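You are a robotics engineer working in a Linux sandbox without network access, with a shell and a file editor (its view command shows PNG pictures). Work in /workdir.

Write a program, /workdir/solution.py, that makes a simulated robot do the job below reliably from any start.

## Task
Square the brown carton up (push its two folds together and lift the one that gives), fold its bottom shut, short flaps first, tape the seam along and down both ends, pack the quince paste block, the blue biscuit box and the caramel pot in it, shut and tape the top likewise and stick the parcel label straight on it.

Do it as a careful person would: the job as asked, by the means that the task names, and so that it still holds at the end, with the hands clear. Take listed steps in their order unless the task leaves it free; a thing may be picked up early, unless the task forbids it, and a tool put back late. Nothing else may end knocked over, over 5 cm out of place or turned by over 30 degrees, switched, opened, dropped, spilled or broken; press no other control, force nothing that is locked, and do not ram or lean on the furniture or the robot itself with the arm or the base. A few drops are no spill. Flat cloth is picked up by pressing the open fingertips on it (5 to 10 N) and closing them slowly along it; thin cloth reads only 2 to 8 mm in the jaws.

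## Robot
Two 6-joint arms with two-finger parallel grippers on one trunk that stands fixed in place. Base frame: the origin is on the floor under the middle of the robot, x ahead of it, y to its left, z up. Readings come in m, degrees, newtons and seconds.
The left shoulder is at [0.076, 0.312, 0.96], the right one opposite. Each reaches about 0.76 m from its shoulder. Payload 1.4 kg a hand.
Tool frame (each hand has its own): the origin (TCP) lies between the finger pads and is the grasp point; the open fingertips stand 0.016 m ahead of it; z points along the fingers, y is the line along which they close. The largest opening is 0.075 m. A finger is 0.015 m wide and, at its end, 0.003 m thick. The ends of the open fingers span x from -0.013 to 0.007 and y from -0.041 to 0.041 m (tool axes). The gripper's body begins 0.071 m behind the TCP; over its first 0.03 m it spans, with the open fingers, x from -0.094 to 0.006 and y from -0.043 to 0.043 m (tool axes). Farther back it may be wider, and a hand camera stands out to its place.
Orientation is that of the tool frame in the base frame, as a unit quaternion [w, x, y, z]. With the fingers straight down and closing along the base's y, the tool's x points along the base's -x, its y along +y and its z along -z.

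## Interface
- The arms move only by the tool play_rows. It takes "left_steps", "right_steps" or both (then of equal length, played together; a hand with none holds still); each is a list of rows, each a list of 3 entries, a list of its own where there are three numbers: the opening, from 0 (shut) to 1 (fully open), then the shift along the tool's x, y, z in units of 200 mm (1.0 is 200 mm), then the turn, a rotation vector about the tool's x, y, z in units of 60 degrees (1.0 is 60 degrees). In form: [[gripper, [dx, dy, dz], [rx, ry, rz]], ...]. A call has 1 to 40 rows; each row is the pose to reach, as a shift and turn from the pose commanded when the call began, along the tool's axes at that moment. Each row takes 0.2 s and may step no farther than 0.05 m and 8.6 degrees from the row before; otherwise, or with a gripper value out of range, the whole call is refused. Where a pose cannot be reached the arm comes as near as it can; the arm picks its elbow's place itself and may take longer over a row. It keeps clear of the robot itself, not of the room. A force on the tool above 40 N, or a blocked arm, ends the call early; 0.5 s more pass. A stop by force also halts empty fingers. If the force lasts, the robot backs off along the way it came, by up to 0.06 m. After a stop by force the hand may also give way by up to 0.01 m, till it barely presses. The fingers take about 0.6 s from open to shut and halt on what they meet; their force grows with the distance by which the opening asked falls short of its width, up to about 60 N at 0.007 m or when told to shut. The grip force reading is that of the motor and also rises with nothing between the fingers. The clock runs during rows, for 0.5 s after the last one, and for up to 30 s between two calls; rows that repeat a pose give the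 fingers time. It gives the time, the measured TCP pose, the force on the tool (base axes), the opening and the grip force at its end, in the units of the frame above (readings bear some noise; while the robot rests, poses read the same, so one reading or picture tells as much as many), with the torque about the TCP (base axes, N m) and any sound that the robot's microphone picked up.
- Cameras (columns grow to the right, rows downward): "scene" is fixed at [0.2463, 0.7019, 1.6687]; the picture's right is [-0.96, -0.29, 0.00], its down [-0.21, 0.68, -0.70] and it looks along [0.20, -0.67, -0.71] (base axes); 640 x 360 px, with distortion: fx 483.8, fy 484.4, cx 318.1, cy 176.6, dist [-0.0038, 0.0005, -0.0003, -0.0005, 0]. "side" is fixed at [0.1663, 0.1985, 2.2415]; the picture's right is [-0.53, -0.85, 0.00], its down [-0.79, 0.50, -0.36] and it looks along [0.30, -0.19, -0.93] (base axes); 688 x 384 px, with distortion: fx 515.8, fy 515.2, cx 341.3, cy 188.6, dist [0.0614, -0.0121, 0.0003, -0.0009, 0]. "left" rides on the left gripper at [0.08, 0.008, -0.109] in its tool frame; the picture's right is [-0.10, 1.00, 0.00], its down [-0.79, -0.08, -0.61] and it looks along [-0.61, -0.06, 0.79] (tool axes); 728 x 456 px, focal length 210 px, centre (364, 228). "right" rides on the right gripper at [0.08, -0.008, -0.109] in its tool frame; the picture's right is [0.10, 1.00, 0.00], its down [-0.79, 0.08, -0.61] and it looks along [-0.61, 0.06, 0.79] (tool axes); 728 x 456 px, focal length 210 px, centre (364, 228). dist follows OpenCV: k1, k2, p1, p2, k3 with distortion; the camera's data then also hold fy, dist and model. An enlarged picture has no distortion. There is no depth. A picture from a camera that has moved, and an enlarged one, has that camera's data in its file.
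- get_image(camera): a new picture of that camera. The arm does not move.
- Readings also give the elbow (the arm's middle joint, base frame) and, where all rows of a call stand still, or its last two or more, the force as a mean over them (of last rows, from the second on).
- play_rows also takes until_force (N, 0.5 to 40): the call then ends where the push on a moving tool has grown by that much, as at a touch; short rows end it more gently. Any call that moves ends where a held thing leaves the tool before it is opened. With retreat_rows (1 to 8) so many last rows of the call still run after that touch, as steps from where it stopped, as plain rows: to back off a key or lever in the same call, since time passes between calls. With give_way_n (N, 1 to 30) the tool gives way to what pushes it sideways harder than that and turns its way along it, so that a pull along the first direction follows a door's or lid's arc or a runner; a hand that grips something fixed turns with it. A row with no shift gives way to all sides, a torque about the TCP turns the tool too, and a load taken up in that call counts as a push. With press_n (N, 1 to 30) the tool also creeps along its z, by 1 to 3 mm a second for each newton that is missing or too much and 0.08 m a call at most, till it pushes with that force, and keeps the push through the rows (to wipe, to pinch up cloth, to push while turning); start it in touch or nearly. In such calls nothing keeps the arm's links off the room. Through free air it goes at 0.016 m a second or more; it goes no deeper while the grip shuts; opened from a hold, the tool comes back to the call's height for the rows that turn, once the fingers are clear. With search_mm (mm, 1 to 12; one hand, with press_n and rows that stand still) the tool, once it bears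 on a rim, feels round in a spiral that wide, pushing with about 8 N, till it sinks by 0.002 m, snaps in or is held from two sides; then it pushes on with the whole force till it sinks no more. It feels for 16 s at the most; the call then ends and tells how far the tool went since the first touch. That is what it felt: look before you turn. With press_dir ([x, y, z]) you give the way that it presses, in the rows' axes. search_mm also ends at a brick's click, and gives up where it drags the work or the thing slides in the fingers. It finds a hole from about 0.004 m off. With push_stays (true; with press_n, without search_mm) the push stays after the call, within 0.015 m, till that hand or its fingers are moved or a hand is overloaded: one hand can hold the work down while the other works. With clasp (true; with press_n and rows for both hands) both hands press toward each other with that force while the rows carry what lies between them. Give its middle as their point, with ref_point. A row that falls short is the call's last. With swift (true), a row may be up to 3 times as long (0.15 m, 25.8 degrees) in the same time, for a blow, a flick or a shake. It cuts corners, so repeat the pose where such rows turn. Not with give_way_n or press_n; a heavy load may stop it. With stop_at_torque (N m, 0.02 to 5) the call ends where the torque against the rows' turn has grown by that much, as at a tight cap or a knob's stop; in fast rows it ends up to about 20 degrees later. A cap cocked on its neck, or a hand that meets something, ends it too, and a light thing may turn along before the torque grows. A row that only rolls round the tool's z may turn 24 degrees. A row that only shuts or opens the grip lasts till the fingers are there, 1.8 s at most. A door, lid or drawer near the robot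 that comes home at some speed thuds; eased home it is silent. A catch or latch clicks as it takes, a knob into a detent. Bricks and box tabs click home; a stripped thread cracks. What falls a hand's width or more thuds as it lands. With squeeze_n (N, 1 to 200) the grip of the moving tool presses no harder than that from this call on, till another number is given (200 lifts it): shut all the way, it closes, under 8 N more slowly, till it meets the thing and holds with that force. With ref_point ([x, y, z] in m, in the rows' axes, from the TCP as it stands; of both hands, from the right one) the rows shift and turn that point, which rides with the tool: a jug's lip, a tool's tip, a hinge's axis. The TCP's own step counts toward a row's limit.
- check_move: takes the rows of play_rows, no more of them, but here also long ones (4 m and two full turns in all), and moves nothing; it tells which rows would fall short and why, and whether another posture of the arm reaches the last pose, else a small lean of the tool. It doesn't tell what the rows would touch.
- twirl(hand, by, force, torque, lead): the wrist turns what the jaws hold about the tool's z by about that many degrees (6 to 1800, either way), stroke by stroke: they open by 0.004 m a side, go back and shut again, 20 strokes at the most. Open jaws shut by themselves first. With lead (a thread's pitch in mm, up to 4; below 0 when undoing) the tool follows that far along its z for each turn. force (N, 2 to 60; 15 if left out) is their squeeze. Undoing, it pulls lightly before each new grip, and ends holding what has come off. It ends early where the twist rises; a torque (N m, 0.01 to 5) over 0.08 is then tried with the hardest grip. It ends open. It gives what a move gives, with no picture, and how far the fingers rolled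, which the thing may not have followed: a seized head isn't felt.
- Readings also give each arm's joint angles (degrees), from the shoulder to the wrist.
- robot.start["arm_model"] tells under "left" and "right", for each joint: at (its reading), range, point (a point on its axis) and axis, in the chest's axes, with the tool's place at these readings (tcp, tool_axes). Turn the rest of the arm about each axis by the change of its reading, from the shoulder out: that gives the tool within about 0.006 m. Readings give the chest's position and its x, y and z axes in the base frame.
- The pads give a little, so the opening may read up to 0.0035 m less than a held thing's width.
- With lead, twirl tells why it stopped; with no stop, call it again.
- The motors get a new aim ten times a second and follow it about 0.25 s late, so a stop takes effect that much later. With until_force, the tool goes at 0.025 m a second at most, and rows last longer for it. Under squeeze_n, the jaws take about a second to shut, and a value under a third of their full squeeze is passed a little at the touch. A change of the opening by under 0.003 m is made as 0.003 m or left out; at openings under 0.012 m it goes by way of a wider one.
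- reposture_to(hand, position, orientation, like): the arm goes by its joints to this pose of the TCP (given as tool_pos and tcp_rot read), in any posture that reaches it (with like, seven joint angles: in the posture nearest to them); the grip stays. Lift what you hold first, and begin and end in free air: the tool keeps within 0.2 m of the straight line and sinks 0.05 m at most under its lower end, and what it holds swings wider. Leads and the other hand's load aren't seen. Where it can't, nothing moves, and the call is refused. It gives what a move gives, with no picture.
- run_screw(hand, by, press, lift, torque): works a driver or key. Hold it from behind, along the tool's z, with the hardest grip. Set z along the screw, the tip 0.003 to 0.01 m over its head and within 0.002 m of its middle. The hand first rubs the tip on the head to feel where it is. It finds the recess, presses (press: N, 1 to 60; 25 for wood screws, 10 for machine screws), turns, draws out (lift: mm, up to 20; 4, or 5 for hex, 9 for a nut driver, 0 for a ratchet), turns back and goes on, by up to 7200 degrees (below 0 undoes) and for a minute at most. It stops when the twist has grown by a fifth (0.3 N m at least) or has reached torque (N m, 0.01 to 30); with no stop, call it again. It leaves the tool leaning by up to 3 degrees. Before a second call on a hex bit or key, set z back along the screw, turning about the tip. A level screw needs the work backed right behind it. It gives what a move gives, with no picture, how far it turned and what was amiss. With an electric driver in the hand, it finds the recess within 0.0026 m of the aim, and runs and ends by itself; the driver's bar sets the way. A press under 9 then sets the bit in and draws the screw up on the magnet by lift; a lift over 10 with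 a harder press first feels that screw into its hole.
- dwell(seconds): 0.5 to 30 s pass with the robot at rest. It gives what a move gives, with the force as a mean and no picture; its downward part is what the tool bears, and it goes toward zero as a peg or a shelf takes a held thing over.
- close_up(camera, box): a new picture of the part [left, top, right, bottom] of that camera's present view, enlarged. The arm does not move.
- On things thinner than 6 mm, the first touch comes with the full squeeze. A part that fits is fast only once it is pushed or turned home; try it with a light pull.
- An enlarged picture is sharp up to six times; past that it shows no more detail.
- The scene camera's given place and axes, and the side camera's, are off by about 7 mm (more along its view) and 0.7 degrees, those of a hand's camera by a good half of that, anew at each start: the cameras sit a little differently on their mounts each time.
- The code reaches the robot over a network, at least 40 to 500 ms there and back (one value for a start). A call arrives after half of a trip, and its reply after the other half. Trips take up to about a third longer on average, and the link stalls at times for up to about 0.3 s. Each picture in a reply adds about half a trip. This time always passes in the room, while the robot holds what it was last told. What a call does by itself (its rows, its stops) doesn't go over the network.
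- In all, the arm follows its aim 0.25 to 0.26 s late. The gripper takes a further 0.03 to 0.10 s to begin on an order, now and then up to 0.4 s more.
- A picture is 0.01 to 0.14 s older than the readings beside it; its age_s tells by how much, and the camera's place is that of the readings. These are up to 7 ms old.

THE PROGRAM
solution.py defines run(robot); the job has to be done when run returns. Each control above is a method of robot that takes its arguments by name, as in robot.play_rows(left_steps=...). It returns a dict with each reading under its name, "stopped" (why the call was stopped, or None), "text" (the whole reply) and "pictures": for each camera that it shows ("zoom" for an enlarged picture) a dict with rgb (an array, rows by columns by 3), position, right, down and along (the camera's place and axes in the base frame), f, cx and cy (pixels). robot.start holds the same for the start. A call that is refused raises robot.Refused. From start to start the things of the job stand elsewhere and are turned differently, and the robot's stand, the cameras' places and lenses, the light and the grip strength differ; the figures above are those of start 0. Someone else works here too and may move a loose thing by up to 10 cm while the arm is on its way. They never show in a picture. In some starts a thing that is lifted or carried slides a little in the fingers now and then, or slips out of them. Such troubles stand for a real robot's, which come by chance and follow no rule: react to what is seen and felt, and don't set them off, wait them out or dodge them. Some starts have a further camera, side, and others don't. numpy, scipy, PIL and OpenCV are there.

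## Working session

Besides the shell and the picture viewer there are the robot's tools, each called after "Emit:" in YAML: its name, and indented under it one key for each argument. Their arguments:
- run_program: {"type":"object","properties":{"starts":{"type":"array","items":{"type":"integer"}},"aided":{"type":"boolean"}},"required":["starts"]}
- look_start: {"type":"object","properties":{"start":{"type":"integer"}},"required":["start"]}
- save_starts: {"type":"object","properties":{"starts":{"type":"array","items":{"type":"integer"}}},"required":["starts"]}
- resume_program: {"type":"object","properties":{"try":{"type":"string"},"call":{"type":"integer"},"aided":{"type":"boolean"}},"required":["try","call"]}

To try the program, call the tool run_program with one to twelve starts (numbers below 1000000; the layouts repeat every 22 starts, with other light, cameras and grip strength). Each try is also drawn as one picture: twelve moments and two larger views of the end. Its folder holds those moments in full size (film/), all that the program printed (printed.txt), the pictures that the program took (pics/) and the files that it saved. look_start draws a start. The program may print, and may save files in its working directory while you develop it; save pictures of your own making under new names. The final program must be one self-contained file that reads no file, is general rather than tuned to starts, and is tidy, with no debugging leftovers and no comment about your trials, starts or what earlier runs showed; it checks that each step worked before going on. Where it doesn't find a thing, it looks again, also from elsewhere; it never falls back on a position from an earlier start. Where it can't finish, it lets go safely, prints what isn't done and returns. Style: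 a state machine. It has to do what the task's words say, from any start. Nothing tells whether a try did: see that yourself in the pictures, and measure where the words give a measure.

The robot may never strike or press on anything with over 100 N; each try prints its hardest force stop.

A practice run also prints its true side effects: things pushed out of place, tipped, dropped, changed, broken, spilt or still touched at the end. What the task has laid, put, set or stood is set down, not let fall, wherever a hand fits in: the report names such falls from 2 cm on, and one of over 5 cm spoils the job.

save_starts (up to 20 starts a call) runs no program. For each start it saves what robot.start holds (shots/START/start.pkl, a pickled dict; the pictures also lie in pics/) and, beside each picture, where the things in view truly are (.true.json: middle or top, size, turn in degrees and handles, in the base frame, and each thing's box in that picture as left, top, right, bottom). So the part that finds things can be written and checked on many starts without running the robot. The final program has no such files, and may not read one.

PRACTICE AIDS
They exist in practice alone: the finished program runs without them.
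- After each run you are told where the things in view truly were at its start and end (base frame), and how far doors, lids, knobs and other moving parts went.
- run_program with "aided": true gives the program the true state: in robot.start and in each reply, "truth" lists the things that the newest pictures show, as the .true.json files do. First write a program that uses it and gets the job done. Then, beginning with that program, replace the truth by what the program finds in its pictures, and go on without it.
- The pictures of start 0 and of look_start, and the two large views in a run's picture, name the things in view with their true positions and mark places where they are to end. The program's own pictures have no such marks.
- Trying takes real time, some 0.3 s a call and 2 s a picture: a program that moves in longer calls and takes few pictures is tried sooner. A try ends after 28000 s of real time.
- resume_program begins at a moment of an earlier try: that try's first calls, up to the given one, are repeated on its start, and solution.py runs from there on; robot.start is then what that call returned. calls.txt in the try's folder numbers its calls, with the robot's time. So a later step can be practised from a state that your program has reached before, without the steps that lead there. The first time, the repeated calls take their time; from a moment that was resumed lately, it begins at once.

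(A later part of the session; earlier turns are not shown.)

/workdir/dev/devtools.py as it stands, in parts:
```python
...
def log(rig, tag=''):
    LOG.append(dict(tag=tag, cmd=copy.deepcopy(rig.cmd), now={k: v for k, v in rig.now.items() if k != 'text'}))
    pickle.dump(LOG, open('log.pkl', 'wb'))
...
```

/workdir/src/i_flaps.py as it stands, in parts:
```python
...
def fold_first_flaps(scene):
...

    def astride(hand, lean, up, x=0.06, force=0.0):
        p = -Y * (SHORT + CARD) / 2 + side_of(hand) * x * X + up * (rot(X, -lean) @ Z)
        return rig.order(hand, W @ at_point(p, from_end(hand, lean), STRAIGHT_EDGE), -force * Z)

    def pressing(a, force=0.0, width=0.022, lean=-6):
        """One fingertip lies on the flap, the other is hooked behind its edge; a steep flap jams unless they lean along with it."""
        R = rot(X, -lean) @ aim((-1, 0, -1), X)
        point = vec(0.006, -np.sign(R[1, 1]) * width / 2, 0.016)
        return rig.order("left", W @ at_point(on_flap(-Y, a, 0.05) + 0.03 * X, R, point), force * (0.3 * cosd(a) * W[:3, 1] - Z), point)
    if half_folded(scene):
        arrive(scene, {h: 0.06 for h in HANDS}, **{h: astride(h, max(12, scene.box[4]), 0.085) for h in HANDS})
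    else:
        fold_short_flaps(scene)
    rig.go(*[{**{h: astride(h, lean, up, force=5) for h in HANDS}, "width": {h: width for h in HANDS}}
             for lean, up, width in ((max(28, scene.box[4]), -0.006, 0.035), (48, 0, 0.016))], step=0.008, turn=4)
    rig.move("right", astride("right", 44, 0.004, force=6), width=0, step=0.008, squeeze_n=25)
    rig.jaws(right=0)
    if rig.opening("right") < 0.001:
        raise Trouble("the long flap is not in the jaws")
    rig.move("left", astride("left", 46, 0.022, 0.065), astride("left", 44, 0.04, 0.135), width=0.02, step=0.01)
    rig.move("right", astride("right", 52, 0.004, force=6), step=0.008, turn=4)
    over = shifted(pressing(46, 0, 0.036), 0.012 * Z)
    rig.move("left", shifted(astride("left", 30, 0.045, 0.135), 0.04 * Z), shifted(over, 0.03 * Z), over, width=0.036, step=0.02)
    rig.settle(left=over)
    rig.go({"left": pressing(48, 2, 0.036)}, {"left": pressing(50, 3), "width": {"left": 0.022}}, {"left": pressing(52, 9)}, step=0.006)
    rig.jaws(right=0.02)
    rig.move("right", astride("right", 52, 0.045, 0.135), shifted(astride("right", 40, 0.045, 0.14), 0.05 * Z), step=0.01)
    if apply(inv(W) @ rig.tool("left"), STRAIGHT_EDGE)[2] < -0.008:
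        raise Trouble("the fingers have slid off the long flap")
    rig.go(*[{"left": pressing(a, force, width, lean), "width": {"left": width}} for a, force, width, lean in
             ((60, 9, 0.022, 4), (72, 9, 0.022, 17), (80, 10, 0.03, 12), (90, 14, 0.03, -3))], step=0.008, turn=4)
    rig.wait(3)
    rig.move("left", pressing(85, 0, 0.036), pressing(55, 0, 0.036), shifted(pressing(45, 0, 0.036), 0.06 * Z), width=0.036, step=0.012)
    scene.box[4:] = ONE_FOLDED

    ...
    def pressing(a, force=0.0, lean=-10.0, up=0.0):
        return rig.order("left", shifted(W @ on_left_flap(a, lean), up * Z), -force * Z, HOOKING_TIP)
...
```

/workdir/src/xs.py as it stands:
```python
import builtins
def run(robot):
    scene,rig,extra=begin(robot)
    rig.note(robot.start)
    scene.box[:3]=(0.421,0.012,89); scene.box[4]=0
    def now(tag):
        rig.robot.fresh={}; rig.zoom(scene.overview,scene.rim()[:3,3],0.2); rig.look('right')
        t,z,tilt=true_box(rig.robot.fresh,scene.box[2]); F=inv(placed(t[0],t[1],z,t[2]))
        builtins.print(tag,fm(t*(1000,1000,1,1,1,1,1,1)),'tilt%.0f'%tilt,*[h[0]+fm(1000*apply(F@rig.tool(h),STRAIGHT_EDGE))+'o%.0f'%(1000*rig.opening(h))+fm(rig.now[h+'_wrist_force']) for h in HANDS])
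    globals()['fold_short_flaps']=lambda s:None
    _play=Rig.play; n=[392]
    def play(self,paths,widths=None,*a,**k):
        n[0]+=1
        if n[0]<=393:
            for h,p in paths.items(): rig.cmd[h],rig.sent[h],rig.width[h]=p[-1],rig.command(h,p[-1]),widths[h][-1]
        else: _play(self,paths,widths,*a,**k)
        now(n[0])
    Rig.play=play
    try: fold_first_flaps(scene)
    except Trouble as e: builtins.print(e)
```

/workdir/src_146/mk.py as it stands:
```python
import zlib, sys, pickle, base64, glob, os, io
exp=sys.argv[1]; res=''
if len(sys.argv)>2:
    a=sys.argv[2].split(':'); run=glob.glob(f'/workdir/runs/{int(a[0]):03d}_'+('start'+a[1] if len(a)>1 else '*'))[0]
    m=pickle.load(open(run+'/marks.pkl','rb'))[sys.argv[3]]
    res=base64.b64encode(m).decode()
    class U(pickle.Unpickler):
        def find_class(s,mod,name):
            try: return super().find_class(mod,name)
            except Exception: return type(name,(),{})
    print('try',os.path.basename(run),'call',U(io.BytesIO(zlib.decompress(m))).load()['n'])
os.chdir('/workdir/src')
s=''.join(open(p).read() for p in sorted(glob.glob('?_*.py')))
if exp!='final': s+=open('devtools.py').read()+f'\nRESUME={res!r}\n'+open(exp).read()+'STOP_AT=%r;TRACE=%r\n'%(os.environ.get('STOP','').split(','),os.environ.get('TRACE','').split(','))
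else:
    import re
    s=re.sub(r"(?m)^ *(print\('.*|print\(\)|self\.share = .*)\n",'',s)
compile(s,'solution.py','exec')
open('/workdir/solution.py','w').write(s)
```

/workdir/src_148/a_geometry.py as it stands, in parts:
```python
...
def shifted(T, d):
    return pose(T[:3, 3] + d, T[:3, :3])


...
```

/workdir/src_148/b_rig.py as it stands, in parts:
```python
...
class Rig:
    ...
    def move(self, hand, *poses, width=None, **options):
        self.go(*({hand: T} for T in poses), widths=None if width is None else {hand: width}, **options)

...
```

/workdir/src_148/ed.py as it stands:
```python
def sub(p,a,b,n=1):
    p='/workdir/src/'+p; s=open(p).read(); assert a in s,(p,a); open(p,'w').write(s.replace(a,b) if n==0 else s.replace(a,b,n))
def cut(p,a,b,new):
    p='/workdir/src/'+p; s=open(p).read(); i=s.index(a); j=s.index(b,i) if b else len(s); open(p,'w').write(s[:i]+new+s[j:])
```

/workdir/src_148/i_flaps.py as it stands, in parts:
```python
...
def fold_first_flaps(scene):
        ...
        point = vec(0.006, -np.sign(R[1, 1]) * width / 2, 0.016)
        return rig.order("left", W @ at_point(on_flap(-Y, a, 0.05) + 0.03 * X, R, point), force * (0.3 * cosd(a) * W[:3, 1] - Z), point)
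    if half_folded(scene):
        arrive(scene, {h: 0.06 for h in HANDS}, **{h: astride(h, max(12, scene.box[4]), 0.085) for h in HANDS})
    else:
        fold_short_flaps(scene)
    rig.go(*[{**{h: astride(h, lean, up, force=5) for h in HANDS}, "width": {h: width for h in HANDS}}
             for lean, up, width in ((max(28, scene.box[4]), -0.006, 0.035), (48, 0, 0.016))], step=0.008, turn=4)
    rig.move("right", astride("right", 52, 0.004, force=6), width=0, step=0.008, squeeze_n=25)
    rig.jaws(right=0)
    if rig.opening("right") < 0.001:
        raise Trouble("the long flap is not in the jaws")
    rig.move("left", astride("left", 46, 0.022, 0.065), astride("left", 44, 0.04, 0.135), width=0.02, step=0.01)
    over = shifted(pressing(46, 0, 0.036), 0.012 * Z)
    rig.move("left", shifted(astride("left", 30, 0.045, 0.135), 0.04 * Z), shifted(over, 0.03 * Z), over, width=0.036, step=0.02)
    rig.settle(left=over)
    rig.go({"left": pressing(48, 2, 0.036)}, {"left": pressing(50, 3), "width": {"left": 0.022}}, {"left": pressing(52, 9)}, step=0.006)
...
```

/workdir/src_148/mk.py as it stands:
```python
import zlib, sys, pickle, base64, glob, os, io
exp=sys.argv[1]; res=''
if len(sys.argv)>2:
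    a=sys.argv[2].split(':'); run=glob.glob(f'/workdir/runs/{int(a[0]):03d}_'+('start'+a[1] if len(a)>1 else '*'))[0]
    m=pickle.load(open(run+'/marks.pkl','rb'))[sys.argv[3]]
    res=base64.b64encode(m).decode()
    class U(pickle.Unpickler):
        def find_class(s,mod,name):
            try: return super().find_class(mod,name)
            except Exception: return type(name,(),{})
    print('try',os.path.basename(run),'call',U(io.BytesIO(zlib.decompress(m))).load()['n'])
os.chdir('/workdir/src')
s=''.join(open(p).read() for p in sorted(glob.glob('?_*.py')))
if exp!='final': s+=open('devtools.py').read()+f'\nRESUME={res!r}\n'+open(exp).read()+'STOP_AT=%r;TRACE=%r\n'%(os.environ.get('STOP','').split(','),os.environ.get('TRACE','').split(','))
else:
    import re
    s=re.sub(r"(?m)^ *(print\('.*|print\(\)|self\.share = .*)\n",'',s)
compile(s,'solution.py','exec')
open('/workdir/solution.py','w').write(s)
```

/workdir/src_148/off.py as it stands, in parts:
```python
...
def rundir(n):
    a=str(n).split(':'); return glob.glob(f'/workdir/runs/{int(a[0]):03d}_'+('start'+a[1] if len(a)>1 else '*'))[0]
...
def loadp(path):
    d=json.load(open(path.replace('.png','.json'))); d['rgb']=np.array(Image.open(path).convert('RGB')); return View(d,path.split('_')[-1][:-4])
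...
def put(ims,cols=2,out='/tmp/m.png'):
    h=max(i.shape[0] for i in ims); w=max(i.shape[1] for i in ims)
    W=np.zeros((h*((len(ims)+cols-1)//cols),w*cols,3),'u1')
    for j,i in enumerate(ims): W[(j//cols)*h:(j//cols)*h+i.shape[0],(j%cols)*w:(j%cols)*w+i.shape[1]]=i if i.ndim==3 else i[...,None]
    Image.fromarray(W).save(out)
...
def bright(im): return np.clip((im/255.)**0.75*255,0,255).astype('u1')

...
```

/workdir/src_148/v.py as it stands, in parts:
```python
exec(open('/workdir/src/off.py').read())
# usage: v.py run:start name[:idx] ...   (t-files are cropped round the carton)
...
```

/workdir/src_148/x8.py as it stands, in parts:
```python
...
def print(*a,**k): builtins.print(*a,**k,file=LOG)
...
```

```bash
cd /workdir/src; cat > /tmp/e.py <<'E'
from ed import *
sub('i_flaps.py','rig.move("right", astride("right", 52, 0.004, force=6), width=0,','rig.move("right", astride("right", 44, 0.004, force=6), width=0,')
sub('i_flaps.py','''    over = shifted(pressing(46, 0, 0.036), 0.012 * Z)
''','''    rig.move("right", astride("right", 52, 0.004, force=6), step=0.008, turn=4)
    over = shifted(pressing(46, 0, 0.036), 0.012 * Z)
''')
E
PYTHONPATH=. python3 /tmp/e.py; python3 mk.py xs.py 150:214 first_flaps460
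```

```text
try 150_start214 call 460
```

Emit:
resume_program:
  try: "148_start214"
  call: 393
  aided: true

```text
start 214: the program ran to its end; ended at 686 s after 42 calls; force stops 0; side effects: gal carton left top is still touched; gal carton back top is still touched; picture: runs/155_start214/film.png
truly, at the start (base frame, m): brown carton middle [0.548, -0.193, 0.742], turned -99.0 degrees; quince paste block middle [0.43, 0.005, 0.758], turned -6.0 degrees; brown carton inside top [0.504, -0.186, 0.813], turned -99.0 degrees; blue biscuit box middle [0.61, 0.052, 0.761], turned -167.0 degrees; caramel pot middle [0.384, 0.144, 0.764], turned 163.0 degrees; parcel label middle [0.715, 0.01, 0.815], turned -90.0 degrees; brown carton left bottom flap middle [0.472, -0.146, 0.748], turned to 0.0 degrees (shut 90.0, open 0.0); brown carton front bottom flap middle [0.463, -0.18, 0.742], turned to 0.0 degrees (shut 90.0, open 0.0); brown carton back bottom flap middle [0.442, -0.318, 0.751], turned to 0.0 degrees (shut 90.0, open 0.0); brown carton right bottom flap middle [0.441, -0.353, 0.744], turned to -0.0 degrees (shut 90.0, open 0.0); brown carton left wall middle [0.553, -0.158, 0.748], turned to 2.0 degrees (shut 90.0, open 0.0); brown carton back wall middle [0.527, -0.331, 0.751], turned to 178.0 degrees (shut 90.0, open 0.0); brown carton left top flap middle [0.635, -0.17, 0.748], turned to 0.0 degrees (shut 90.0, open 0.0); brown carton front top flap middle [0.633, -0.205, 0.742], turned to 0.0 degrees (shut 90.0, open 0.0)
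truly, at the end (base frame, m): brown carton middle [0.311, -0.113, 0.781], turned 113.0 degrees; quince paste block middle [0.321, -0.071, 0.764], turned -67.0 degrees; blue biscuit box middle [0.359, -0.054, 0.774], turned 114.0 degrees; caramel pot middle [0.364, -0.15, 0.779], turned -54.0 degrees; parcel label middle [0.715, 0.01, 0.815], turned -90.0 degrees; brown carton left top flap middle [0.379, -0.147, 0.864], turned to 81.9 degrees (shut 90.0, open 0.0); brown carton back top flap middle [0.397, -0.053, 0.909], turned to 4.5 degrees (shut 90.0, open 0.0); brown carton left wall middle [0.413, -0.179, 0.822], turned to 89.6 degrees (shut 90.0, open 0.0); brown carton back wall middle [0.432, -0.052, 0.83], turned to 90.4 degrees (shut 90.0, open 0.0); brown carton left bottom flap middle [0.417, -0.147, 0.773], turned to 89.7 degrees (shut 90.0, open 0.0); brown carton back bottom flap middle [0.421, -0.067, 0.771], turned to 90.0 degrees (shut 90.0, open 0.0); brown carton right top flap middle [0.316, -0.012, 0.855], turned to 56.1 degrees (shut 90.0, open 0.0); brown carton front top flap middle [0.275, -0.114, 0.859], turned to -7.1 degrees (shut 90.0, open 0.0); brown carton front bottom flap middle [0.36, -0.098, 0.746], turned to 90.0 degrees (shut 90.0, open 0.0); brown carton right wall middle [0.33, 0.015, 0.788], turned to 89.6 degrees (shut 90.0, open 0.0); brown carton right bottom flap middle [0.362, -0.018, 0.751], turned to 89.7 degrees (shut 90.0, open 0.0)
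truly, parts that move: brown carton left bottom flap turns from 90 (shut) to 0 (open) degrees: 0 at the start, 0 to 89.8 on the way, 89.7 at the end; brown carton front bottom flap turns from 90 (shut) to 0 (open) degrees: 0 at the start, 0 to 90.1 on the way, 90 at the end; brown carton back bottom flap turns from 90 (shut) to 0 (open) degrees: 0 at the start, 0 to 90.1 on the way, 90 at the end; brown carton right bottom flap turns from 90 (shut) to 0 (open) degrees: -0 at the start, -0 to 89.8 on the way, 89.7 at the end; brown carton left wall turns from 90 (shut) to 0 (open) degrees: 2 at the start, 2 to 89.6 on the way, 89.6 at the end; brown carton back wall turns from 90 (shut) to 0 (open) degrees: 178 at the start, 90.4 to 178 on the way, 90.4 at the end; brown carton left top flap turns from 90 (shut) to 0 (open) degrees: 0 at the start, 0 to 96.3 on the way, 81.9 at the end; brown carton front top flap turns from 90 (shut) to 0 (open) degrees: 0 at the start, -7.2 to 0 on the way, -7.1 at the end
393 (427,14,89,90,41,94,-7,96) tilt0 l(57,-67,6)o15(2,-1,4) r(-59,-68,5)o17(0,-1,8)
394 (425,14,89,90,45,95,-7,93) tilt0 l(58,-68,6)o15(1,-1,5) r(-60,-66,3)o5(3,2,5)
395 (425,14,89,90,45,95,-7,93) tilt0 l(58,-68,6)o15(2,-1,5) r(-60,-66,3)o5(1,1,5)
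396 (407,21,94,90,43,86,-7,93) tilt0 l(122,-63,25)o21(1,-1,-2) r(-62,-66,3)o5(2,2,5)
397 (409,20,93,90,50,87,-7,94) tilt0 l(124,-59,25)o21(0,-0,-1) r(-61,-66,4)o5(1,-0,6)
398 (409,20,93,90,50,87,-7,94) tilt0 l(20,-32,55)o36(2,-1,1) r(-62,-66,3)o5(-0,2,7)
399 (409,20,93,90,50,87,-7,94) tilt0 l(21,-31,50)o36(0,1,-0) r(-62,-66,3)o5(1,1,8)
400 (409,20,93,90,50,87,-7,94) tilt0 l(21,-31,48)o36(-3,1,0) r(-62,-66,3)o5(-0,1,7)
401 (409,20,93,90,50,87,-7,94) tilt0 l(21,-32,47)o36(-4,2,-0) r(-62,-66,3)o5(-1,1,8)
402 (408,20,93,90,54,87,-7,94) tilt0 l(21,-37,35)o23(2,-1,9) r(-61,-66,3)o5(-1,2,5)
403 (408,20,93,90,56,87,-7,94) tilt0 l(21,-36,33)o23(3,-2,7) r(-62,-70,9)o19(-1,0,9)
404 (359,-71,106,87,6,67,-7,81) tilt22 l(110,-91,-6)o23(0,-0,1) r(-78,-64,45)o20(-3,0,-5)
405 (352,-82,113,86,5,56,-7,82) tilt22 l(141,-93,-62)o30(-1,-1,1) r(-77,-64,48)o21(-2,1,1)
406 (352,-82,113,86,4,56,-7,82) tilt22 l(82,-128,83)o36(0,-0,-2) r(-77,-64,48)o21(-1,-1,-1)
```

```bash
cd /workdir/src; cat > /tmp/a.py <<'E'
exec(open('/workdir/src/off.py').read())
fs=sorted(glob.glob(rundir(155)+'/pics/*_right.png'))[-14:]
zs=sorted(glob.glob(rundir(155)+'/pics/*_zoom.png'))[-14:]
g=lambda im: np.clip((im/255.)**0.55*255,0,255).astype('u1')
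put([cv2.resize(g(loadp(fs[k]).rgb[150:330,240:500]),None,fx=2.2,fy=2.2,interpolation=cv2.INTER_CUBIC) for k in (0,9,10,11)]+[cv2.resize(bright(loadp(zs[k]).rgb),(572,330)) for k in (10,11)],3)
E
python3 /tmp/a.py; grep -n "STRAIGHT_EDGE =\|^TIP\|^LONG\|^CARD\|^HIGH" ?_*.py; sed -n '/^def flap_frame/,/^def panels/p' c_models.py
```

```text
a_geometry.py:123:TIP = vec(0, 0, 0.016)
a_geometry.py:124:STRAIGHT_EDGE = vec(0.006, 0, 0.016)                       # the fingertips' corner on the camera's side
c_models.py:54:LONG, SHORT, HIGH, CARD = 0.21, 0.14, 0.101, 0.0035
def flap_frame(wall, end, angle, square=90.0):
    """Middle of a flap's hinge, the hinge's direction, the way to its edge, its outer normal and its width."""
    middle, along, out, length = wall_frame(wall, square)
    axis = X if end == "top" else -X
    hinge = middle + out * CARD / 2 + axis * (HIGH / 2 - (0 if length == LONG else 0.004))
    c, s = cosd(angle), sind(angle)
    return hinge, along, c * axis - s * out, c * out + s * axis, length - 2 * SLOT


def panels(T, square, flaps):
```

View /tmp/m.png

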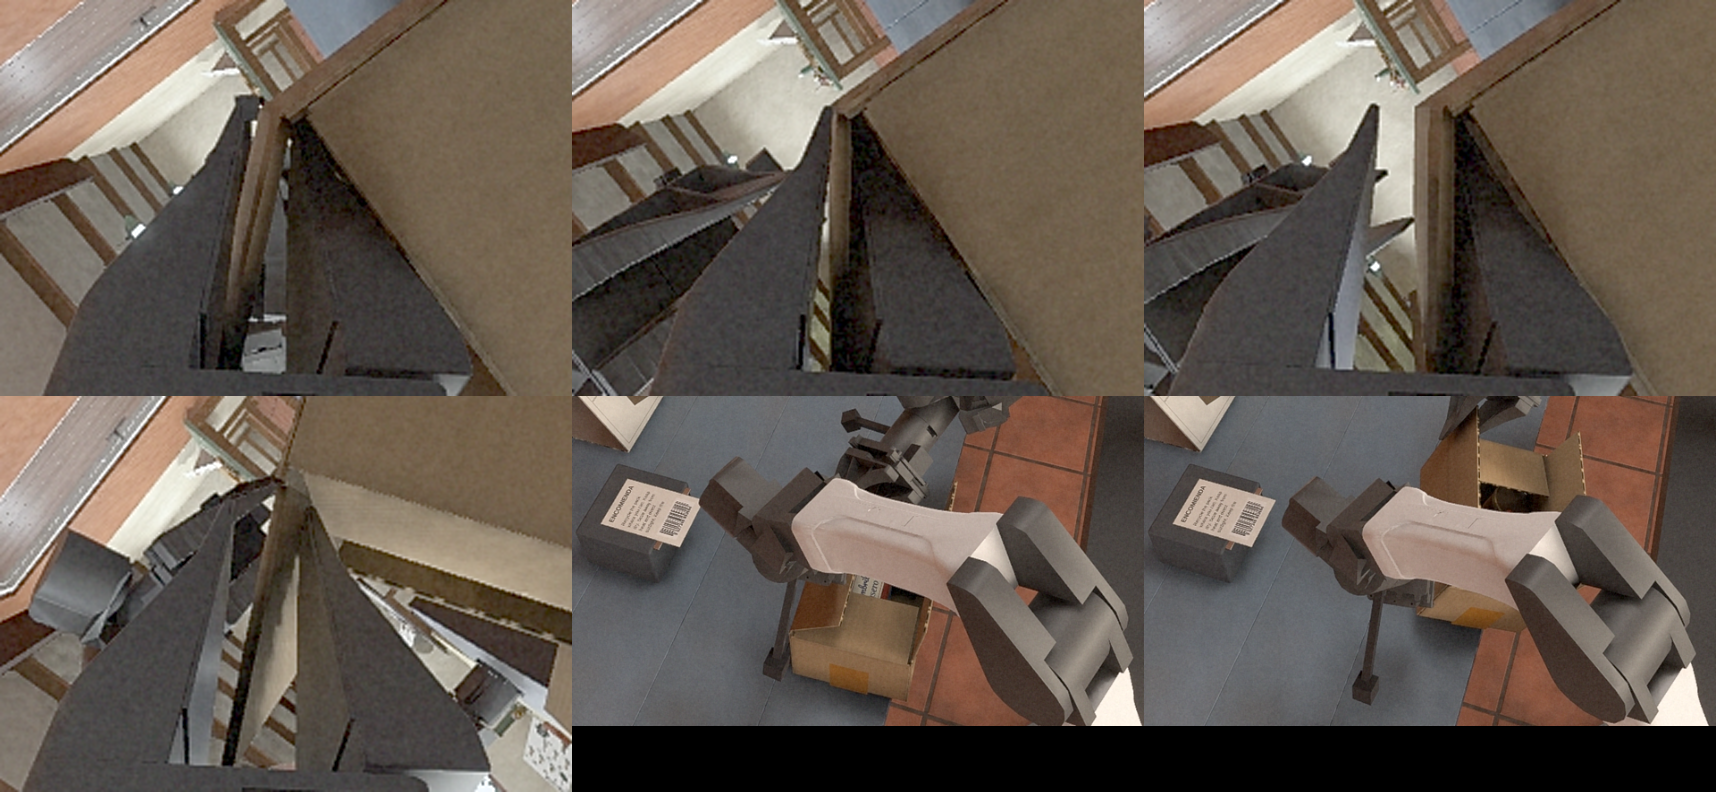

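```bash
cd /workdir/src; cp ../src_148/i_flaps.py i_flaps.py; cat > /tmp/e.py <<'E'
from ed import *
sub('i_flaps.py','''astride("left", 46, 0.022, 0.065), astride("left", 44, 0.04, 0.135), width=0.02''','''astride("left", 50, 0.02, 0.135), width=0.02''')
sub('i_flaps.py','''astride("right", 52, 0.045, 0.135), shifted''','''astride("right", 52, 0.022, 0.135), shifted''')
E
PYTHONPATH=. python3 /tmp/e.py; python3 mk.py xs.py 150:214 first_flaps460; grep -n "SLOT" c_models.py | head -2
```

```text
try 150_start214 call 460
55:FLAP, SLOT = 0.071, 0.004
76:    return hinge, along, c * axis - s * out, c * out + s * axis, length - 2 * SLOT
```

Emit:
resume_program:
  try: "148_start214"
  call: 393
  aided: true

```text
start 214: the program ran to its end; ended at 681 s after 33 calls; force stops 0; side effects: none; picture: runs/156_start214/film.png
truly, at the start (base frame, m): brown carton middle [0.548, -0.193, 0.742], turned -99.0 degrees; quince paste block middle [0.43, 0.005, 0.758], turned -6.0 degrees; brown carton inside top [0.504, -0.186, 0.813], turned -99.0 degrees; blue biscuit box middle [0.61, 0.052, 0.761], turned -167.0 degrees; caramel pot middle [0.384, 0.144, 0.764], turned 163.0 degrees; parcel label middle [0.715, 0.01, 0.815], turned -90.0 degrees; brown carton left bottom flap middle [0.472, -0.146, 0.748], turned to 0.0 degrees (shut 90.0, open 0.0); brown carton front bottom flap middle [0.463, -0.18, 0.742], turned to 0.0 degrees (shut 90.0, open 0.0); brown carton back bottom flap middle [0.442, -0.318, 0.751], turned to 0.0 degrees (shut 90.0, open 0.0); brown carton right bottom flap middle [0.441, -0.353, 0.744], turned to -0.0 degrees (shut 90.0, open 0.0); brown carton left wall middle [0.553, -0.158, 0.748], turned to 2.0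 degrees (shut 90.0, open 0.0); brown carton back wall middle [0.527, -0.331, 0.751], turned to 178.0 degrees (shut 90.0, open 0.0); brown carton left top flap middle [0.635, -0.17, 0.748], turned to 0.0 degrees (shut 90.0, open 0.0); brown carton front top flap middle [0.633, -0.205, 0.742], turned to 0.0 degrees (shut 90.0, open 0.0)
truly, at the end (base frame, m): brown carton middle [0.314, -0.016, 0.792], turned 95.0 degrees; quince paste block middle [0.385, 0.009, 0.806], turned -85.0 degrees; brown carton inside top [0.386, -0.01, 0.748], turned 95.0 degrees; blue biscuit box middle [0.384, 0.02, 0.768], turned 95.0 degrees; parcel label middle [0.715, 0.01, 0.815], turned -90.0 degrees; brown carton back top flap middle [0.431, -0.006, 0.867], turned to 46.8 degrees (shut 90.0, open 0.0); brown carton left top flap middle [0.392, -0.081, 0.842], turned to 86.1 degrees (shut 90.0, open 0.0); brown carton right top flap middle [0.38, 0.061, 0.841], turned to 86.7 degrees (shut 90.0, open 0.0); brown carton left wall middle [0.395, -0.116, 0.792], turned to 89.6 degrees (shut 90.0, open 0.0); brown carton front top flap middle [0.31, -0.017, 0.878], turned to -7.1 degrees (shut 90.0, open 0.0); brown carton back wall middle [0.457, -0.004, 0.792], turned to 90.4 degrees (shut 90.0, open 0.0); brown carton right wall middle [0.377, 0.097, 0.792], turned to 89.6 degrees (shut 90.0, open 0.0); brown carton left bottom flap middle [0.392, -0.081, 0.745], turned to 89.7 degrees (shut 90.0, open 0.0); brown carton right bottom flap middle [0.38, 0.061, 0.745], turned to 89.7 degrees (shut 90.0, open 0.0); brown carton back bottom flap middle [0.422, -0.007, 0.742], turned to 90.0 degrees (shut 90.0, open 0.0); brown carton front bottom flap middle [0.35, -0.013, 0.742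], turned to 90.0 degrees (shut 90.0, open 0.0)
truly, parts that move: brown carton left bottom flap turns from 90 (shut) to 0 (open) degrees: 0 at the start, 0 to 89.8 on the way, 89.7 at the end; brown carton front bottom flap turns from 90 (shut) to 0 (open) degrees: 0 at the start, 0 to 90.1 on the way, 90 at the end; brown carton back bottom flap turns from 90 (shut) to 0 (open) degrees: 0 at the start, 0 to 90.1 on the way, 90 at the end; brown carton right bottom flap turns from 90 (shut) to 0 (open) degrees: -0 at the start, -0 to 89.8 on the way, 89.7 at the end; brown carton left wall turns from 90 (shut) to 0 (open) degrees: 2 at the start, 2 to 89.6 on the way, 89.6 at the end; brown carton back wall turns from 90 (shut) to 0 (open) degrees: 178 at the start, 90.4 to 178 on the way, 90.4 at the end; brown carton left top flap turns from 90 (shut) to 0 (open) degrees: 0 at the start, 0 to 96.3 on the way, 86.1 at the end; brown carton front top flap turns from 90 (shut) to 0 (open) degrees: 0 at the start, -7.2 to 0 on the way, -7.1 at the end
393 (427,14,89,90,41,94,-7,96) tilt0 l(57,-67,6)o15(2,-1,4) r(-59,-68,5)o17(0,-1,8)
394 (425,14,89,90,52,95,-7,94) tilt0 l(58,-68,6)o15(1,-1,5) r(-60,-65,2)o5(3,2,7)
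395 (425,14,89,90,52,95,-7,94) tilt0 l(58,-68,6)o15(2,-1,4) r(-60,-65,3)o6(3,1,6)
396 (404,30,93,90,51,87,-7,94) tilt0 l(104,-67,12)o21(0,-1,-0) r(-62,-66,4)o5(1,4,6)
397 (404,30,92,90,51,87,-7,94) tilt0 l(12,-36,53)o36(0,0,-1) r(-61,-66,4)o5(0,4,7)
398 (404,30,92,90,51,87,-7,94) tilt0 l(10,-35,49)o36(2,-1,2) r(-61,-66,4)o5(0,4,6)
399 (404,29,92,90,54,87,-7,93) tilt0 l(13,-39,33)o21(3,-1,9) r(-62,-66,4)o5(-1,4,4)
400 (404,29,92,90,54,87,-7,93) tilt0 l(13,-39,33)o21(3,-1,7) r(-62,-69,10)o19(-1,4,8)
401 (386,-10,94,90,43,86,-7,86) tilt0 l(54,-58,25)o21(3,-0,5) r(-121,-64,81)o20(-0,0,-2)
402 (386,-10,95,90,87,90,-7,90) tilt0 l(52,-43,6)o30(-4,1,16) r(-121,-65,81)o20(-0,0,-0)
403 (386,-10,95,90,47,87,-7,86) tilt0 l(48,-54,93)o36(3,-2,-1) r(-121,-64,81)o20(-1,0,-1)
```

```bash
cd /workdir/src; cp ../src_148/i_flaps.py i_flaps.py; cat > /tmp/e.py <<'E'
from ed import *
sub('i_flaps.py','''((max(28, scene.box[4]), -0.006, 0.035), (48, 0, 0.016))]''','''((max(28, scene.box[4]), -0.004, 0.035), (48, 0.008, 0.02))]''')
sub('i_flaps.py','''astride("right", 52, 0.004, force=6), width=0,''','''astride("right", 50, 0.016), width=0,''')
sub('i_flaps.py','''    rig.move("left", astride("left", 46, 0.022, 0.065), astride("left", 44, 0.04, 0.135), width=0.02, step=0.01)
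''','''    rig.move("right", astride("right", 52, 0.016, force=6), step=0.008)
    rig.move("left", astride("left", 48, 0.022, 0.07), astride("left", 46, 0.04, 0.135), step=0.01)
''')
E
PYTHONPATH=. python3 /tmp/e.py; sed -i 's/n=\[392\]/n=[391]/; s/n\[0\]<=393/n[0]<=392/; s/^    globals()\[.fold_short_flaps.\]=.*/    globals()["arrive"]=lambda *a,**k:rig.width.update(left=.075,right=.075)/' xs.py; python3 mk.py xs.py 150:214 first_flaps460
```

```text
try 150_start214 call 460
```

Emit:
resume_program:
  try: "148_start214"
  call: 392
  aided: true

```text
start 214: the program ran to its end; ended at 687 s after 45 calls; force stops 0; side effects: none; picture: runs/157_start214/film.png
truly, at the start (base frame, m): brown carton middle [0.548, -0.193, 0.742], turned -99.0 degrees; quince paste block middle [0.43, 0.005, 0.758], turned -6.0 degrees; brown carton inside top [0.504, -0.186, 0.813], turned -99.0 degrees; blue biscuit box middle [0.61, 0.052, 0.761], turned -167.0 degrees; caramel pot middle [0.384, 0.144, 0.764], turned 163.0 degrees; parcel label middle [0.715, 0.01, 0.815], turned -90.0 degrees; brown carton left bottom flap middle [0.472, -0.146, 0.748], turned to 0.0 degrees (shut 90.0, open 0.0); brown carton front bottom flap middle [0.463, -0.18, 0.742], turned to 0.0 degrees (shut 90.0, open 0.0); brown carton back bottom flap middle [0.442, -0.318, 0.751], turned to 0.0 degrees (shut 90.0, open 0.0); brown carton right bottom flap middle [0.441, -0.353, 0.744], turned to -0.0 degrees (shut 90.0, open 0.0); brown carton left wall middle [0.553, -0.158, 0.748], turned to 2.0 degrees (shut 90.0, open 0.0); brown carton back wall middle [0.527, -0.331, 0.751], turned to 178.0 degrees (shut 90.0, open 0.0); brown carton left top flap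 middle [0.635, -0.17, 0.748], turned to 0.0 degrees (shut 90.0, open 0.0); brown carton front top flap middle [0.633, -0.205, 0.742], turned to 0.0 degrees (shut 90.0, open 0.0)
truly, at the end (base frame, m): brown carton middle [0.351, 0.015, 0.792], turned 89.0 degrees; quince paste block middle [0.425, 0.033, 0.806], turned -91.0 degrees; brown carton inside top [0.423, 0.013, 0.748], turned 89.0 degrees; blue biscuit box middle [0.425, 0.043, 0.768], turned 89.0 degrees; caramel pot middle [0.425, -0.053, 0.771], turned -79.0 degrees; parcel label middle [0.715, 0.01, 0.815], turned -90.0 degrees; brown carton back top flap middle [0.468, 0.013, 0.866], turned to 49.5 degrees (shut 90.0, open 0.0); brown carton right top flap middle [0.425, 0.085, 0.841], turned to 86.9 degrees (shut 90.0, open 0.0); brown carton left top flap middle [0.421, -0.058, 0.841], turned to 86.4 degrees (shut 90.0, open 0.0); brown carton front top flap middle [0.347, 0.015, 0.878], turned to -7.1 degrees (shut 90.0, open 0.0); brown carton left wall middle [0.421, -0.093, 0.792], turned to 89.6 degrees (shut 90.0, open 0.0); brown carton back wall middle [0.495, 0.012, 0.792], turned to 90.4 degrees (shut 90.0, open 0.0); brown carton right wall middle [0.426, 0.12, 0.792], turned to 89.6 degrees (shut 90.0, open 0.0); brown carton left bottom flap middle [0.421, -0.058, 0.745], turned to 89.7 degrees (shut 90.0, open 0.0); brown carton right bottom flap middle [0.425, 0.085, 0.745], turned to 89.7 degrees (shut 90.0, open 0.0); brown carton back bottom flap middle [0.459, 0.013, 0.742], turned to 90.0 degrees (shut 90.0, open 0.0)
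truly, parts that move: brown carton left bottom flap turns from 90 (shut) to 0 (open) degrees: 0 at the start, 0 to 117.9 on the way, 89.7 at the end; brown carton front bottom flap turns from 90 (shut) to 0 (open) degrees: 0 at the start, -0.7 to 90.4 on the way, 90 at the end; brown carton back bottom flap turns from 90 (shut) to 0 (open) degrees: 0 at the start, -12.4 to 90.4 on the way, 90 at the end; brown carton right bottom flap turns from 90 (shut) to 0 (open) degrees: -0 at the start, -0 to 117.8 on the way, 89.7 at the end; brown carton left wall turns from 90 (shut) to 0 (open) degrees: 2 at the start, 2 to 135 on the way, 89.6 at the end; brown carton back wall turns from 90 (shut) to 0 (open) degrees: 178 at the start, 45 to 178 on the way, 90.4 at the end; brown carton left top flap turns from 90 (shut) to 0 (open) degrees: 0 at the start, -71.5 to 117.6 on the way, 86.4 at the end; brown carton front top flap turns from 90 (shut) to 0 (open) degrees: 0 at the start, -21 to 3.5 on the way, -7.1 at the end
392 (427,14,89,90,-2,nan,-7,118) tilt0 l(63,-64,2)o74(-1,3,10) r(-70,-67,-9)o75(-2,-1,6)
   shorts (2,-9)
393 (427,14,89,90,28,94,-7,93) tilt0 l(58,-63,15)o43(-0,1,8) r(-60,-64,16)o41(-2,-1,8)
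394 (425,14,89,90,49,99,-7,86) tilt0 l(60,-61,4)o20(0,0,4) r(-63,-57,10)o3(4,2,-2)
395 (425,14,89,90,49,99,-7,86) tilt0 l(60,-61,4)o20(1,-0,4) r(-63,-57,10)o3(2,-0,-1)
396 (424,14,89,90,51,99,-7,86) tilt0 l(60,-61,4)o20(1,-1,4) r(-62,-58,11)o3(3,2,3)
397 (424,14,89,90,51,87,-7,87) tilt0 l(135,-34,23)o20(0,-0,-1) r(-62,-58,11)o3(2,0,5)
398 (425,14,89,90,51,87,-7,87) tilt0 l(28,-15,54)o36(0,1,-0) r(-62,-58,11)o3(2,1,6)
399 (425,14,89,90,51,87,-7,87) tilt0 l(28,-14,49)o36(4,-1,0) r(-62,-58,11)o3(1,0,6)
400 (425,14,89,90,51,87,-7,87) tilt0 l(29,-15,48)o36(-5,2,-0) r(-62,-58,11)o3(1,1,6)
401 (425,14,89,90,51,87,-7,87) tilt0 l(27,-16,50)o36(-3,1,-0) r(-62,-58,11)o3(1,0,6)
402 (424,14,89,90,52,87,-7,87) tilt0 l(29,-19,34)o23(2,-0,9) r(-61,-57,11)o3(1,0,5)
403 (424,14,89,90,52,87,-7,97) tilt0 l(29,-19,33)o23(2,0,9) r(-62,-57,8)o20(2,1,6)
404 (423,13,89,90,52,87,-7,87) tilt0 l(29,-19,33)o23(1,-1,7) r(-140,-40,81)o20(0,1,-1)
405 (423,14,89,90,90,90,-7,90) tilt0 l(32,-3,5)o30(-1,2,14) r(-141,-40,81)o20(0,-0,-0)
406 (423,14,89,90,50,87,-7,86) tilt0 l(29,-14,95)o36(-0,-1,-1) r(-141,-40,81)o20(0,-0,-2)
```

```bash
cd /workdir/src; cat > /tmp/e.py <<'E'
from ed import *
sub('i_flaps.py','''((max(28, scene.box[4]), -0.004, 0.035), (48, 0.008, 0.02))]''','''((max(28, scene.box[4]), -0.006, 0.035), (48, 0.005, 0.02))]''')
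sub('i_flaps.py','''    def astride(hand, lean, up, x=0.06, force=0.0):
''','''    def astride(hand, lean, up, x=0.06, force=0.0):
        """Narrow jaws keep off the hinge, where a fingertip would jam in the slot beside the short flap."""
''')
E
PYTHONPATH=. python3 /tmp/e.py; python3 mk.py xs.py 150:214 first_flaps460
```

```text
try 150_start214 call 460
```

Emit:
resume_program:
  try: "148_start214"
  call: 392
  aided: true

```text
start 214: the program ran to its end; ended at 686 s after 39 calls; force stops 0; side effects: none; picture: runs/158_start214/film.png
truly, at the start (base frame, m): brown carton middle [0.548, -0.193, 0.742], turned -99.0 degrees; quince paste block middle [0.43, 0.005, 0.758], turned -6.0 degrees; brown carton inside top [0.504, -0.186, 0.813], turned -99.0 degrees; blue biscuit box middle [0.61, 0.052, 0.761], turned -167.0 degrees; caramel pot middle [0.384, 0.144, 0.764], turned 163.0 degrees; parcel label middle [0.715, 0.01, 0.815], turned -90.0 degrees; brown carton left bottom flap middle [0.472, -0.146, 0.748], turned to 0.0 degrees (shut 90.0, open 0.0); brown carton front bottom flap middle [0.463, -0.18, 0.742], turned to 0.0 degrees (shut 90.0, open 0.0); brown carton back bottom flap middle [0.442, -0.318, 0.751], turned to 0.0 degrees (shut 90.0, open 0.0); brown carton right bottom flap middle [0.441, -0.353, 0.744], turned to -0.0 degrees (shut 90.0, open 0.0); brown carton left wall middle [0.553, -0.158, 0.748], turned to 2.0 degrees (shut 90.0, open 0.0); brown carton back wall middle [0.527, -0.331, 0.751], turned to 178.0 degrees (shut 90.0, open 0.0); brown carton left top flap middle [0.635, -0.17, 0.748], turned to 0.0 degrees (shut 90.0, open 0.0); brown carton front top flap middle [0.633, -0.205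, 0.742], turned to 0.0 degrees (shut 90.0, open 0.0)
truly, at the end (base frame, m): brown carton middle [0.346, 0.015, 0.792], turned 87.0 degrees; quince paste block middle [0.42, 0.031, 0.806], turned -93.0 degrees; blue biscuit box middle [0.42, 0.041, 0.768], turned 87.0 degrees; caramel pot middle [0.418, -0.055, 0.771], turned -80.0 degrees; parcel label middle [0.715, 0.01, 0.815], turned -90.0 degrees; brown carton back top flap middle [0.463, 0.01, 0.866], turned to 49.4 degrees (shut 90.0, open 0.0); brown carton right top flap middle [0.422, 0.083, 0.841], turned to 86.9 degrees (shut 90.0, open 0.0); brown carton left top flap middle [0.414, -0.06, 0.841], turned to 86.4 degrees (shut 90.0, open 0.0); brown carton front top flap middle [0.342, 0.015, 0.878], turned to -7.1 degrees (shut 90.0, open 0.0); brown carton left wall middle [0.412, -0.095, 0.792], turned to 89.6 degrees (shut 90.0, open 0.0); brown carton back wall middle [0.49, 0.008, 0.792], turned to 90.4 degrees (shut 90.0, open 0.0); brown carton right wall middle [0.423, 0.118, 0.792], turned to 89.6 degrees (shut 90.0, open 0.0); brown carton left bottom flap middle [0.414, -0.06, 0.745], turned to 89.7 degrees (shut 90.0, open 0.0); brown carton right bottom flap middle [0.422, 0.083, 0.745], turned to 89.7 degrees (shut 90.0, open 0.0); brown carton back bottom flap middle [0.454, 0.01, 0.742], turned to 90.0 degrees (shut 90.0, open 0.0); brown carton front bottom flap middle [0.382, 0.013, 0.742], turned to 90.0 degrees (shut 90.0, open 0.0)
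truly, parts that move: brown carton left bottom flap turns from 90 (shut) to 0 (open) degrees: 0 at the start, 0 to 89.8 on the way, 89.7 at the end; brown carton front bottom flap turns from 90 (shut) to 0 (open) degrees: 0 at the start, 0 to 90.2 on the way, 90 at the end; brown carton back bottom flap turns from 90 (shut) to 0 (open) degrees: 0 at the start, 0 to 90.2 on the way, 90 at the end; brown carton right bottom flap turns from 90 (shut) to 0 (open) degrees: -0 at the start, -0 to 89.8 on the way, 89.7 at the end; brown carton left wall turns from 90 (shut) to 0 (open) degrees: 2 at the start, 2 to 89.6 on the way, 89.6 at the end; brown carton back wall turns from 90 (shut) to 0 (open) degrees: 178 at the start, 90.4 to 178 on the way, 90.4 at the end; brown carton left top flap turns from 90 (shut) to 0 (open) degrees: 0 at the start, 0 to 117.6 on the way, 86.4 at the end; brown carton front top flap turns from 90 (shut) to 0 (open) degrees: 0 at the start, -7.2 to 0 on the way, -7.1 at the end
392 (427,14,90,90,-2,101,-7,118) tilt0 l(63,-65,2)o74(-1,3,10) r(-70,-67,-9)o75(-2,-1,6)
   shorts (2,-9)
393 (427,14,90,90,35,93,-7,92) tilt0 l(57,-66,13)o26(-1,1,6) r(-61,-66,13)o27(-0,1,6)
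394 (422,12,88,90,48,98,-7,88) tilt0 l(60,-64,5)o20(0,0,4) r(-61,-62,6)o3(4,1,-1)
395 (422,12,88,90,48,98,-7,88) tilt0 l(60,-64,5)o20(1,-0,5) r(-61,-62,6)o3(2,-0,-2)
396 (421,12,88,90,50,98,-7,89) tilt0 l(60,-65,5)o20(1,-2,4) r(-60,-62,7)o3(2,0,5)
397 (421,12,88,90,50,87,-7,89) tilt0 l(136,-37,26)o20(1,0,-1) r(-60,-62,7)o3(2,0,5)
398 (421,12,88,90,50,87,-7,89) tilt0 l(31,-18,54)o36(1,-1,2) r(-60,-62,7)o3(2,0,6)
399 (421,12,88,90,50,87,-7,89) tilt0 l(30,-17,50)o36(0,0,-0) r(-60,-62,7)o3(3,-0,6)
400 (420,12,88,90,50,87,-7,89) tilt0 l(32,-21,33)o24(2,1,10) r(-60,-62,7)o3(2,2,4)
401 (418,12,87,90,49,87,-7,96) tilt0 l(32,-21,35)o24(2,-1,9) r(-60,-68,8)o20(2,-0,7)
402 (418,12,87,90,49,87,-7,86) tilt0 l(32,-21,35)o24(2,0,10) r(-137,-50,83)o20(1,1,-3)
403 (418,11,87,90,90,90,-7,90) tilt0 l(34,-7,5)o30(-2,1,15) r(-137,-50,82)o20(-0,-0,-1)
404 (418,12,87,90,49,87,-7,86) tilt0 l(32,-15,93)o36(-1,1,-1) r(-137,-50,82)o20(0,0,-0)
```

```bash
cd /workdir/src; sed -i 's/(48, 0.005, 0.02))\]/(48, 0.008, 0.02))]/' i_flaps.py; sed -n 113,125p i_flaps.py; TRACE=first_flaps python3 mk.py x8.py; cat > ff.py <<'E'
import re,glob,sys,os
for d in sorted(glob.glob('/workdir/runs/%s_*'%sys.argv[1])):
    L=open(d+'/log.txt').read()
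    for part in L.split('MARK ')[1:]:
        if not part.startswith('first_flaps'): continue
        after=part.split('shorts')[-1]
        rows=[(eval(m[0].replace('nan','999')),int(m[1]),eval(m[2]),int(m[3]),eval(m[4]),int(m[5])) for m in re.findall(r'@\d+ (\(.*?\)) tilt(\d+) l(\(.*?\))o(\d+) r(\(.*?\))o(\d+)',after)]
        if len(rows)<5: print(os.path.basename(d)[9:],part[:16].split()[0],'short',len(rows)); continue
        a=rows[0][0]; dv=lambda r:'%d,%d'%(r[0][0]-a[0],r[0][1]-a[1])
        print(os.path.basename(d)[9:],part[11:14],'lean',a[4],'o',rows[0][3],rows[0][5],'| l',rows[3][2][1:],rows[3][3],'r',rows[3][4][1:],'f',rows[3][0][4],'| moved',dv(rows[3]),dv(rows[4]),dv(rows[-1]),'max',max(r[0][4] for r in rows),'end',rows[-1][0][4:])
E
```

```text
        arrive(scene, {h: 0.06 for h in HANDS}, **{h: astride(h, max(12, scene.box[4]), 0.085) for h in HANDS})
    else:
        fold_short_flaps(scene)
    rig.go(*[{**{h: astride(h, lean, up, force=5) for h in HANDS}, "width": {h: width for h in HANDS}}
             for lean, up, width in ((max(28, scene.box[4]), -0.006, 0.035), (48, 0.008, 0.02))], step=0.008, turn=4)
    rig.move("right", astride("right", 50, 0.016), width=0, step=0.008, squeeze_n=25)
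    rig.jaws(right=0)
    if rig.opening("right") < 0.001:
        raise Trouble("the long flap is not in the jaws")
    rig.move("right", astride("right", 52, 0.016, force=6), step=0.008)
    rig.move("left", astride("left", 48, 0.022, 0.07), astride("left", 46, 0.04, 0.135), step=0.01)
    over = shifted(pressing(46, 0, 0.036), 0.012 * Z)
    rig.move("left", shifted(astride("left", 30, 0.045, 0.135), 0.04 * Z), shifted(over, 0.03 * Z), over, width=0.036, step=0.02)
```

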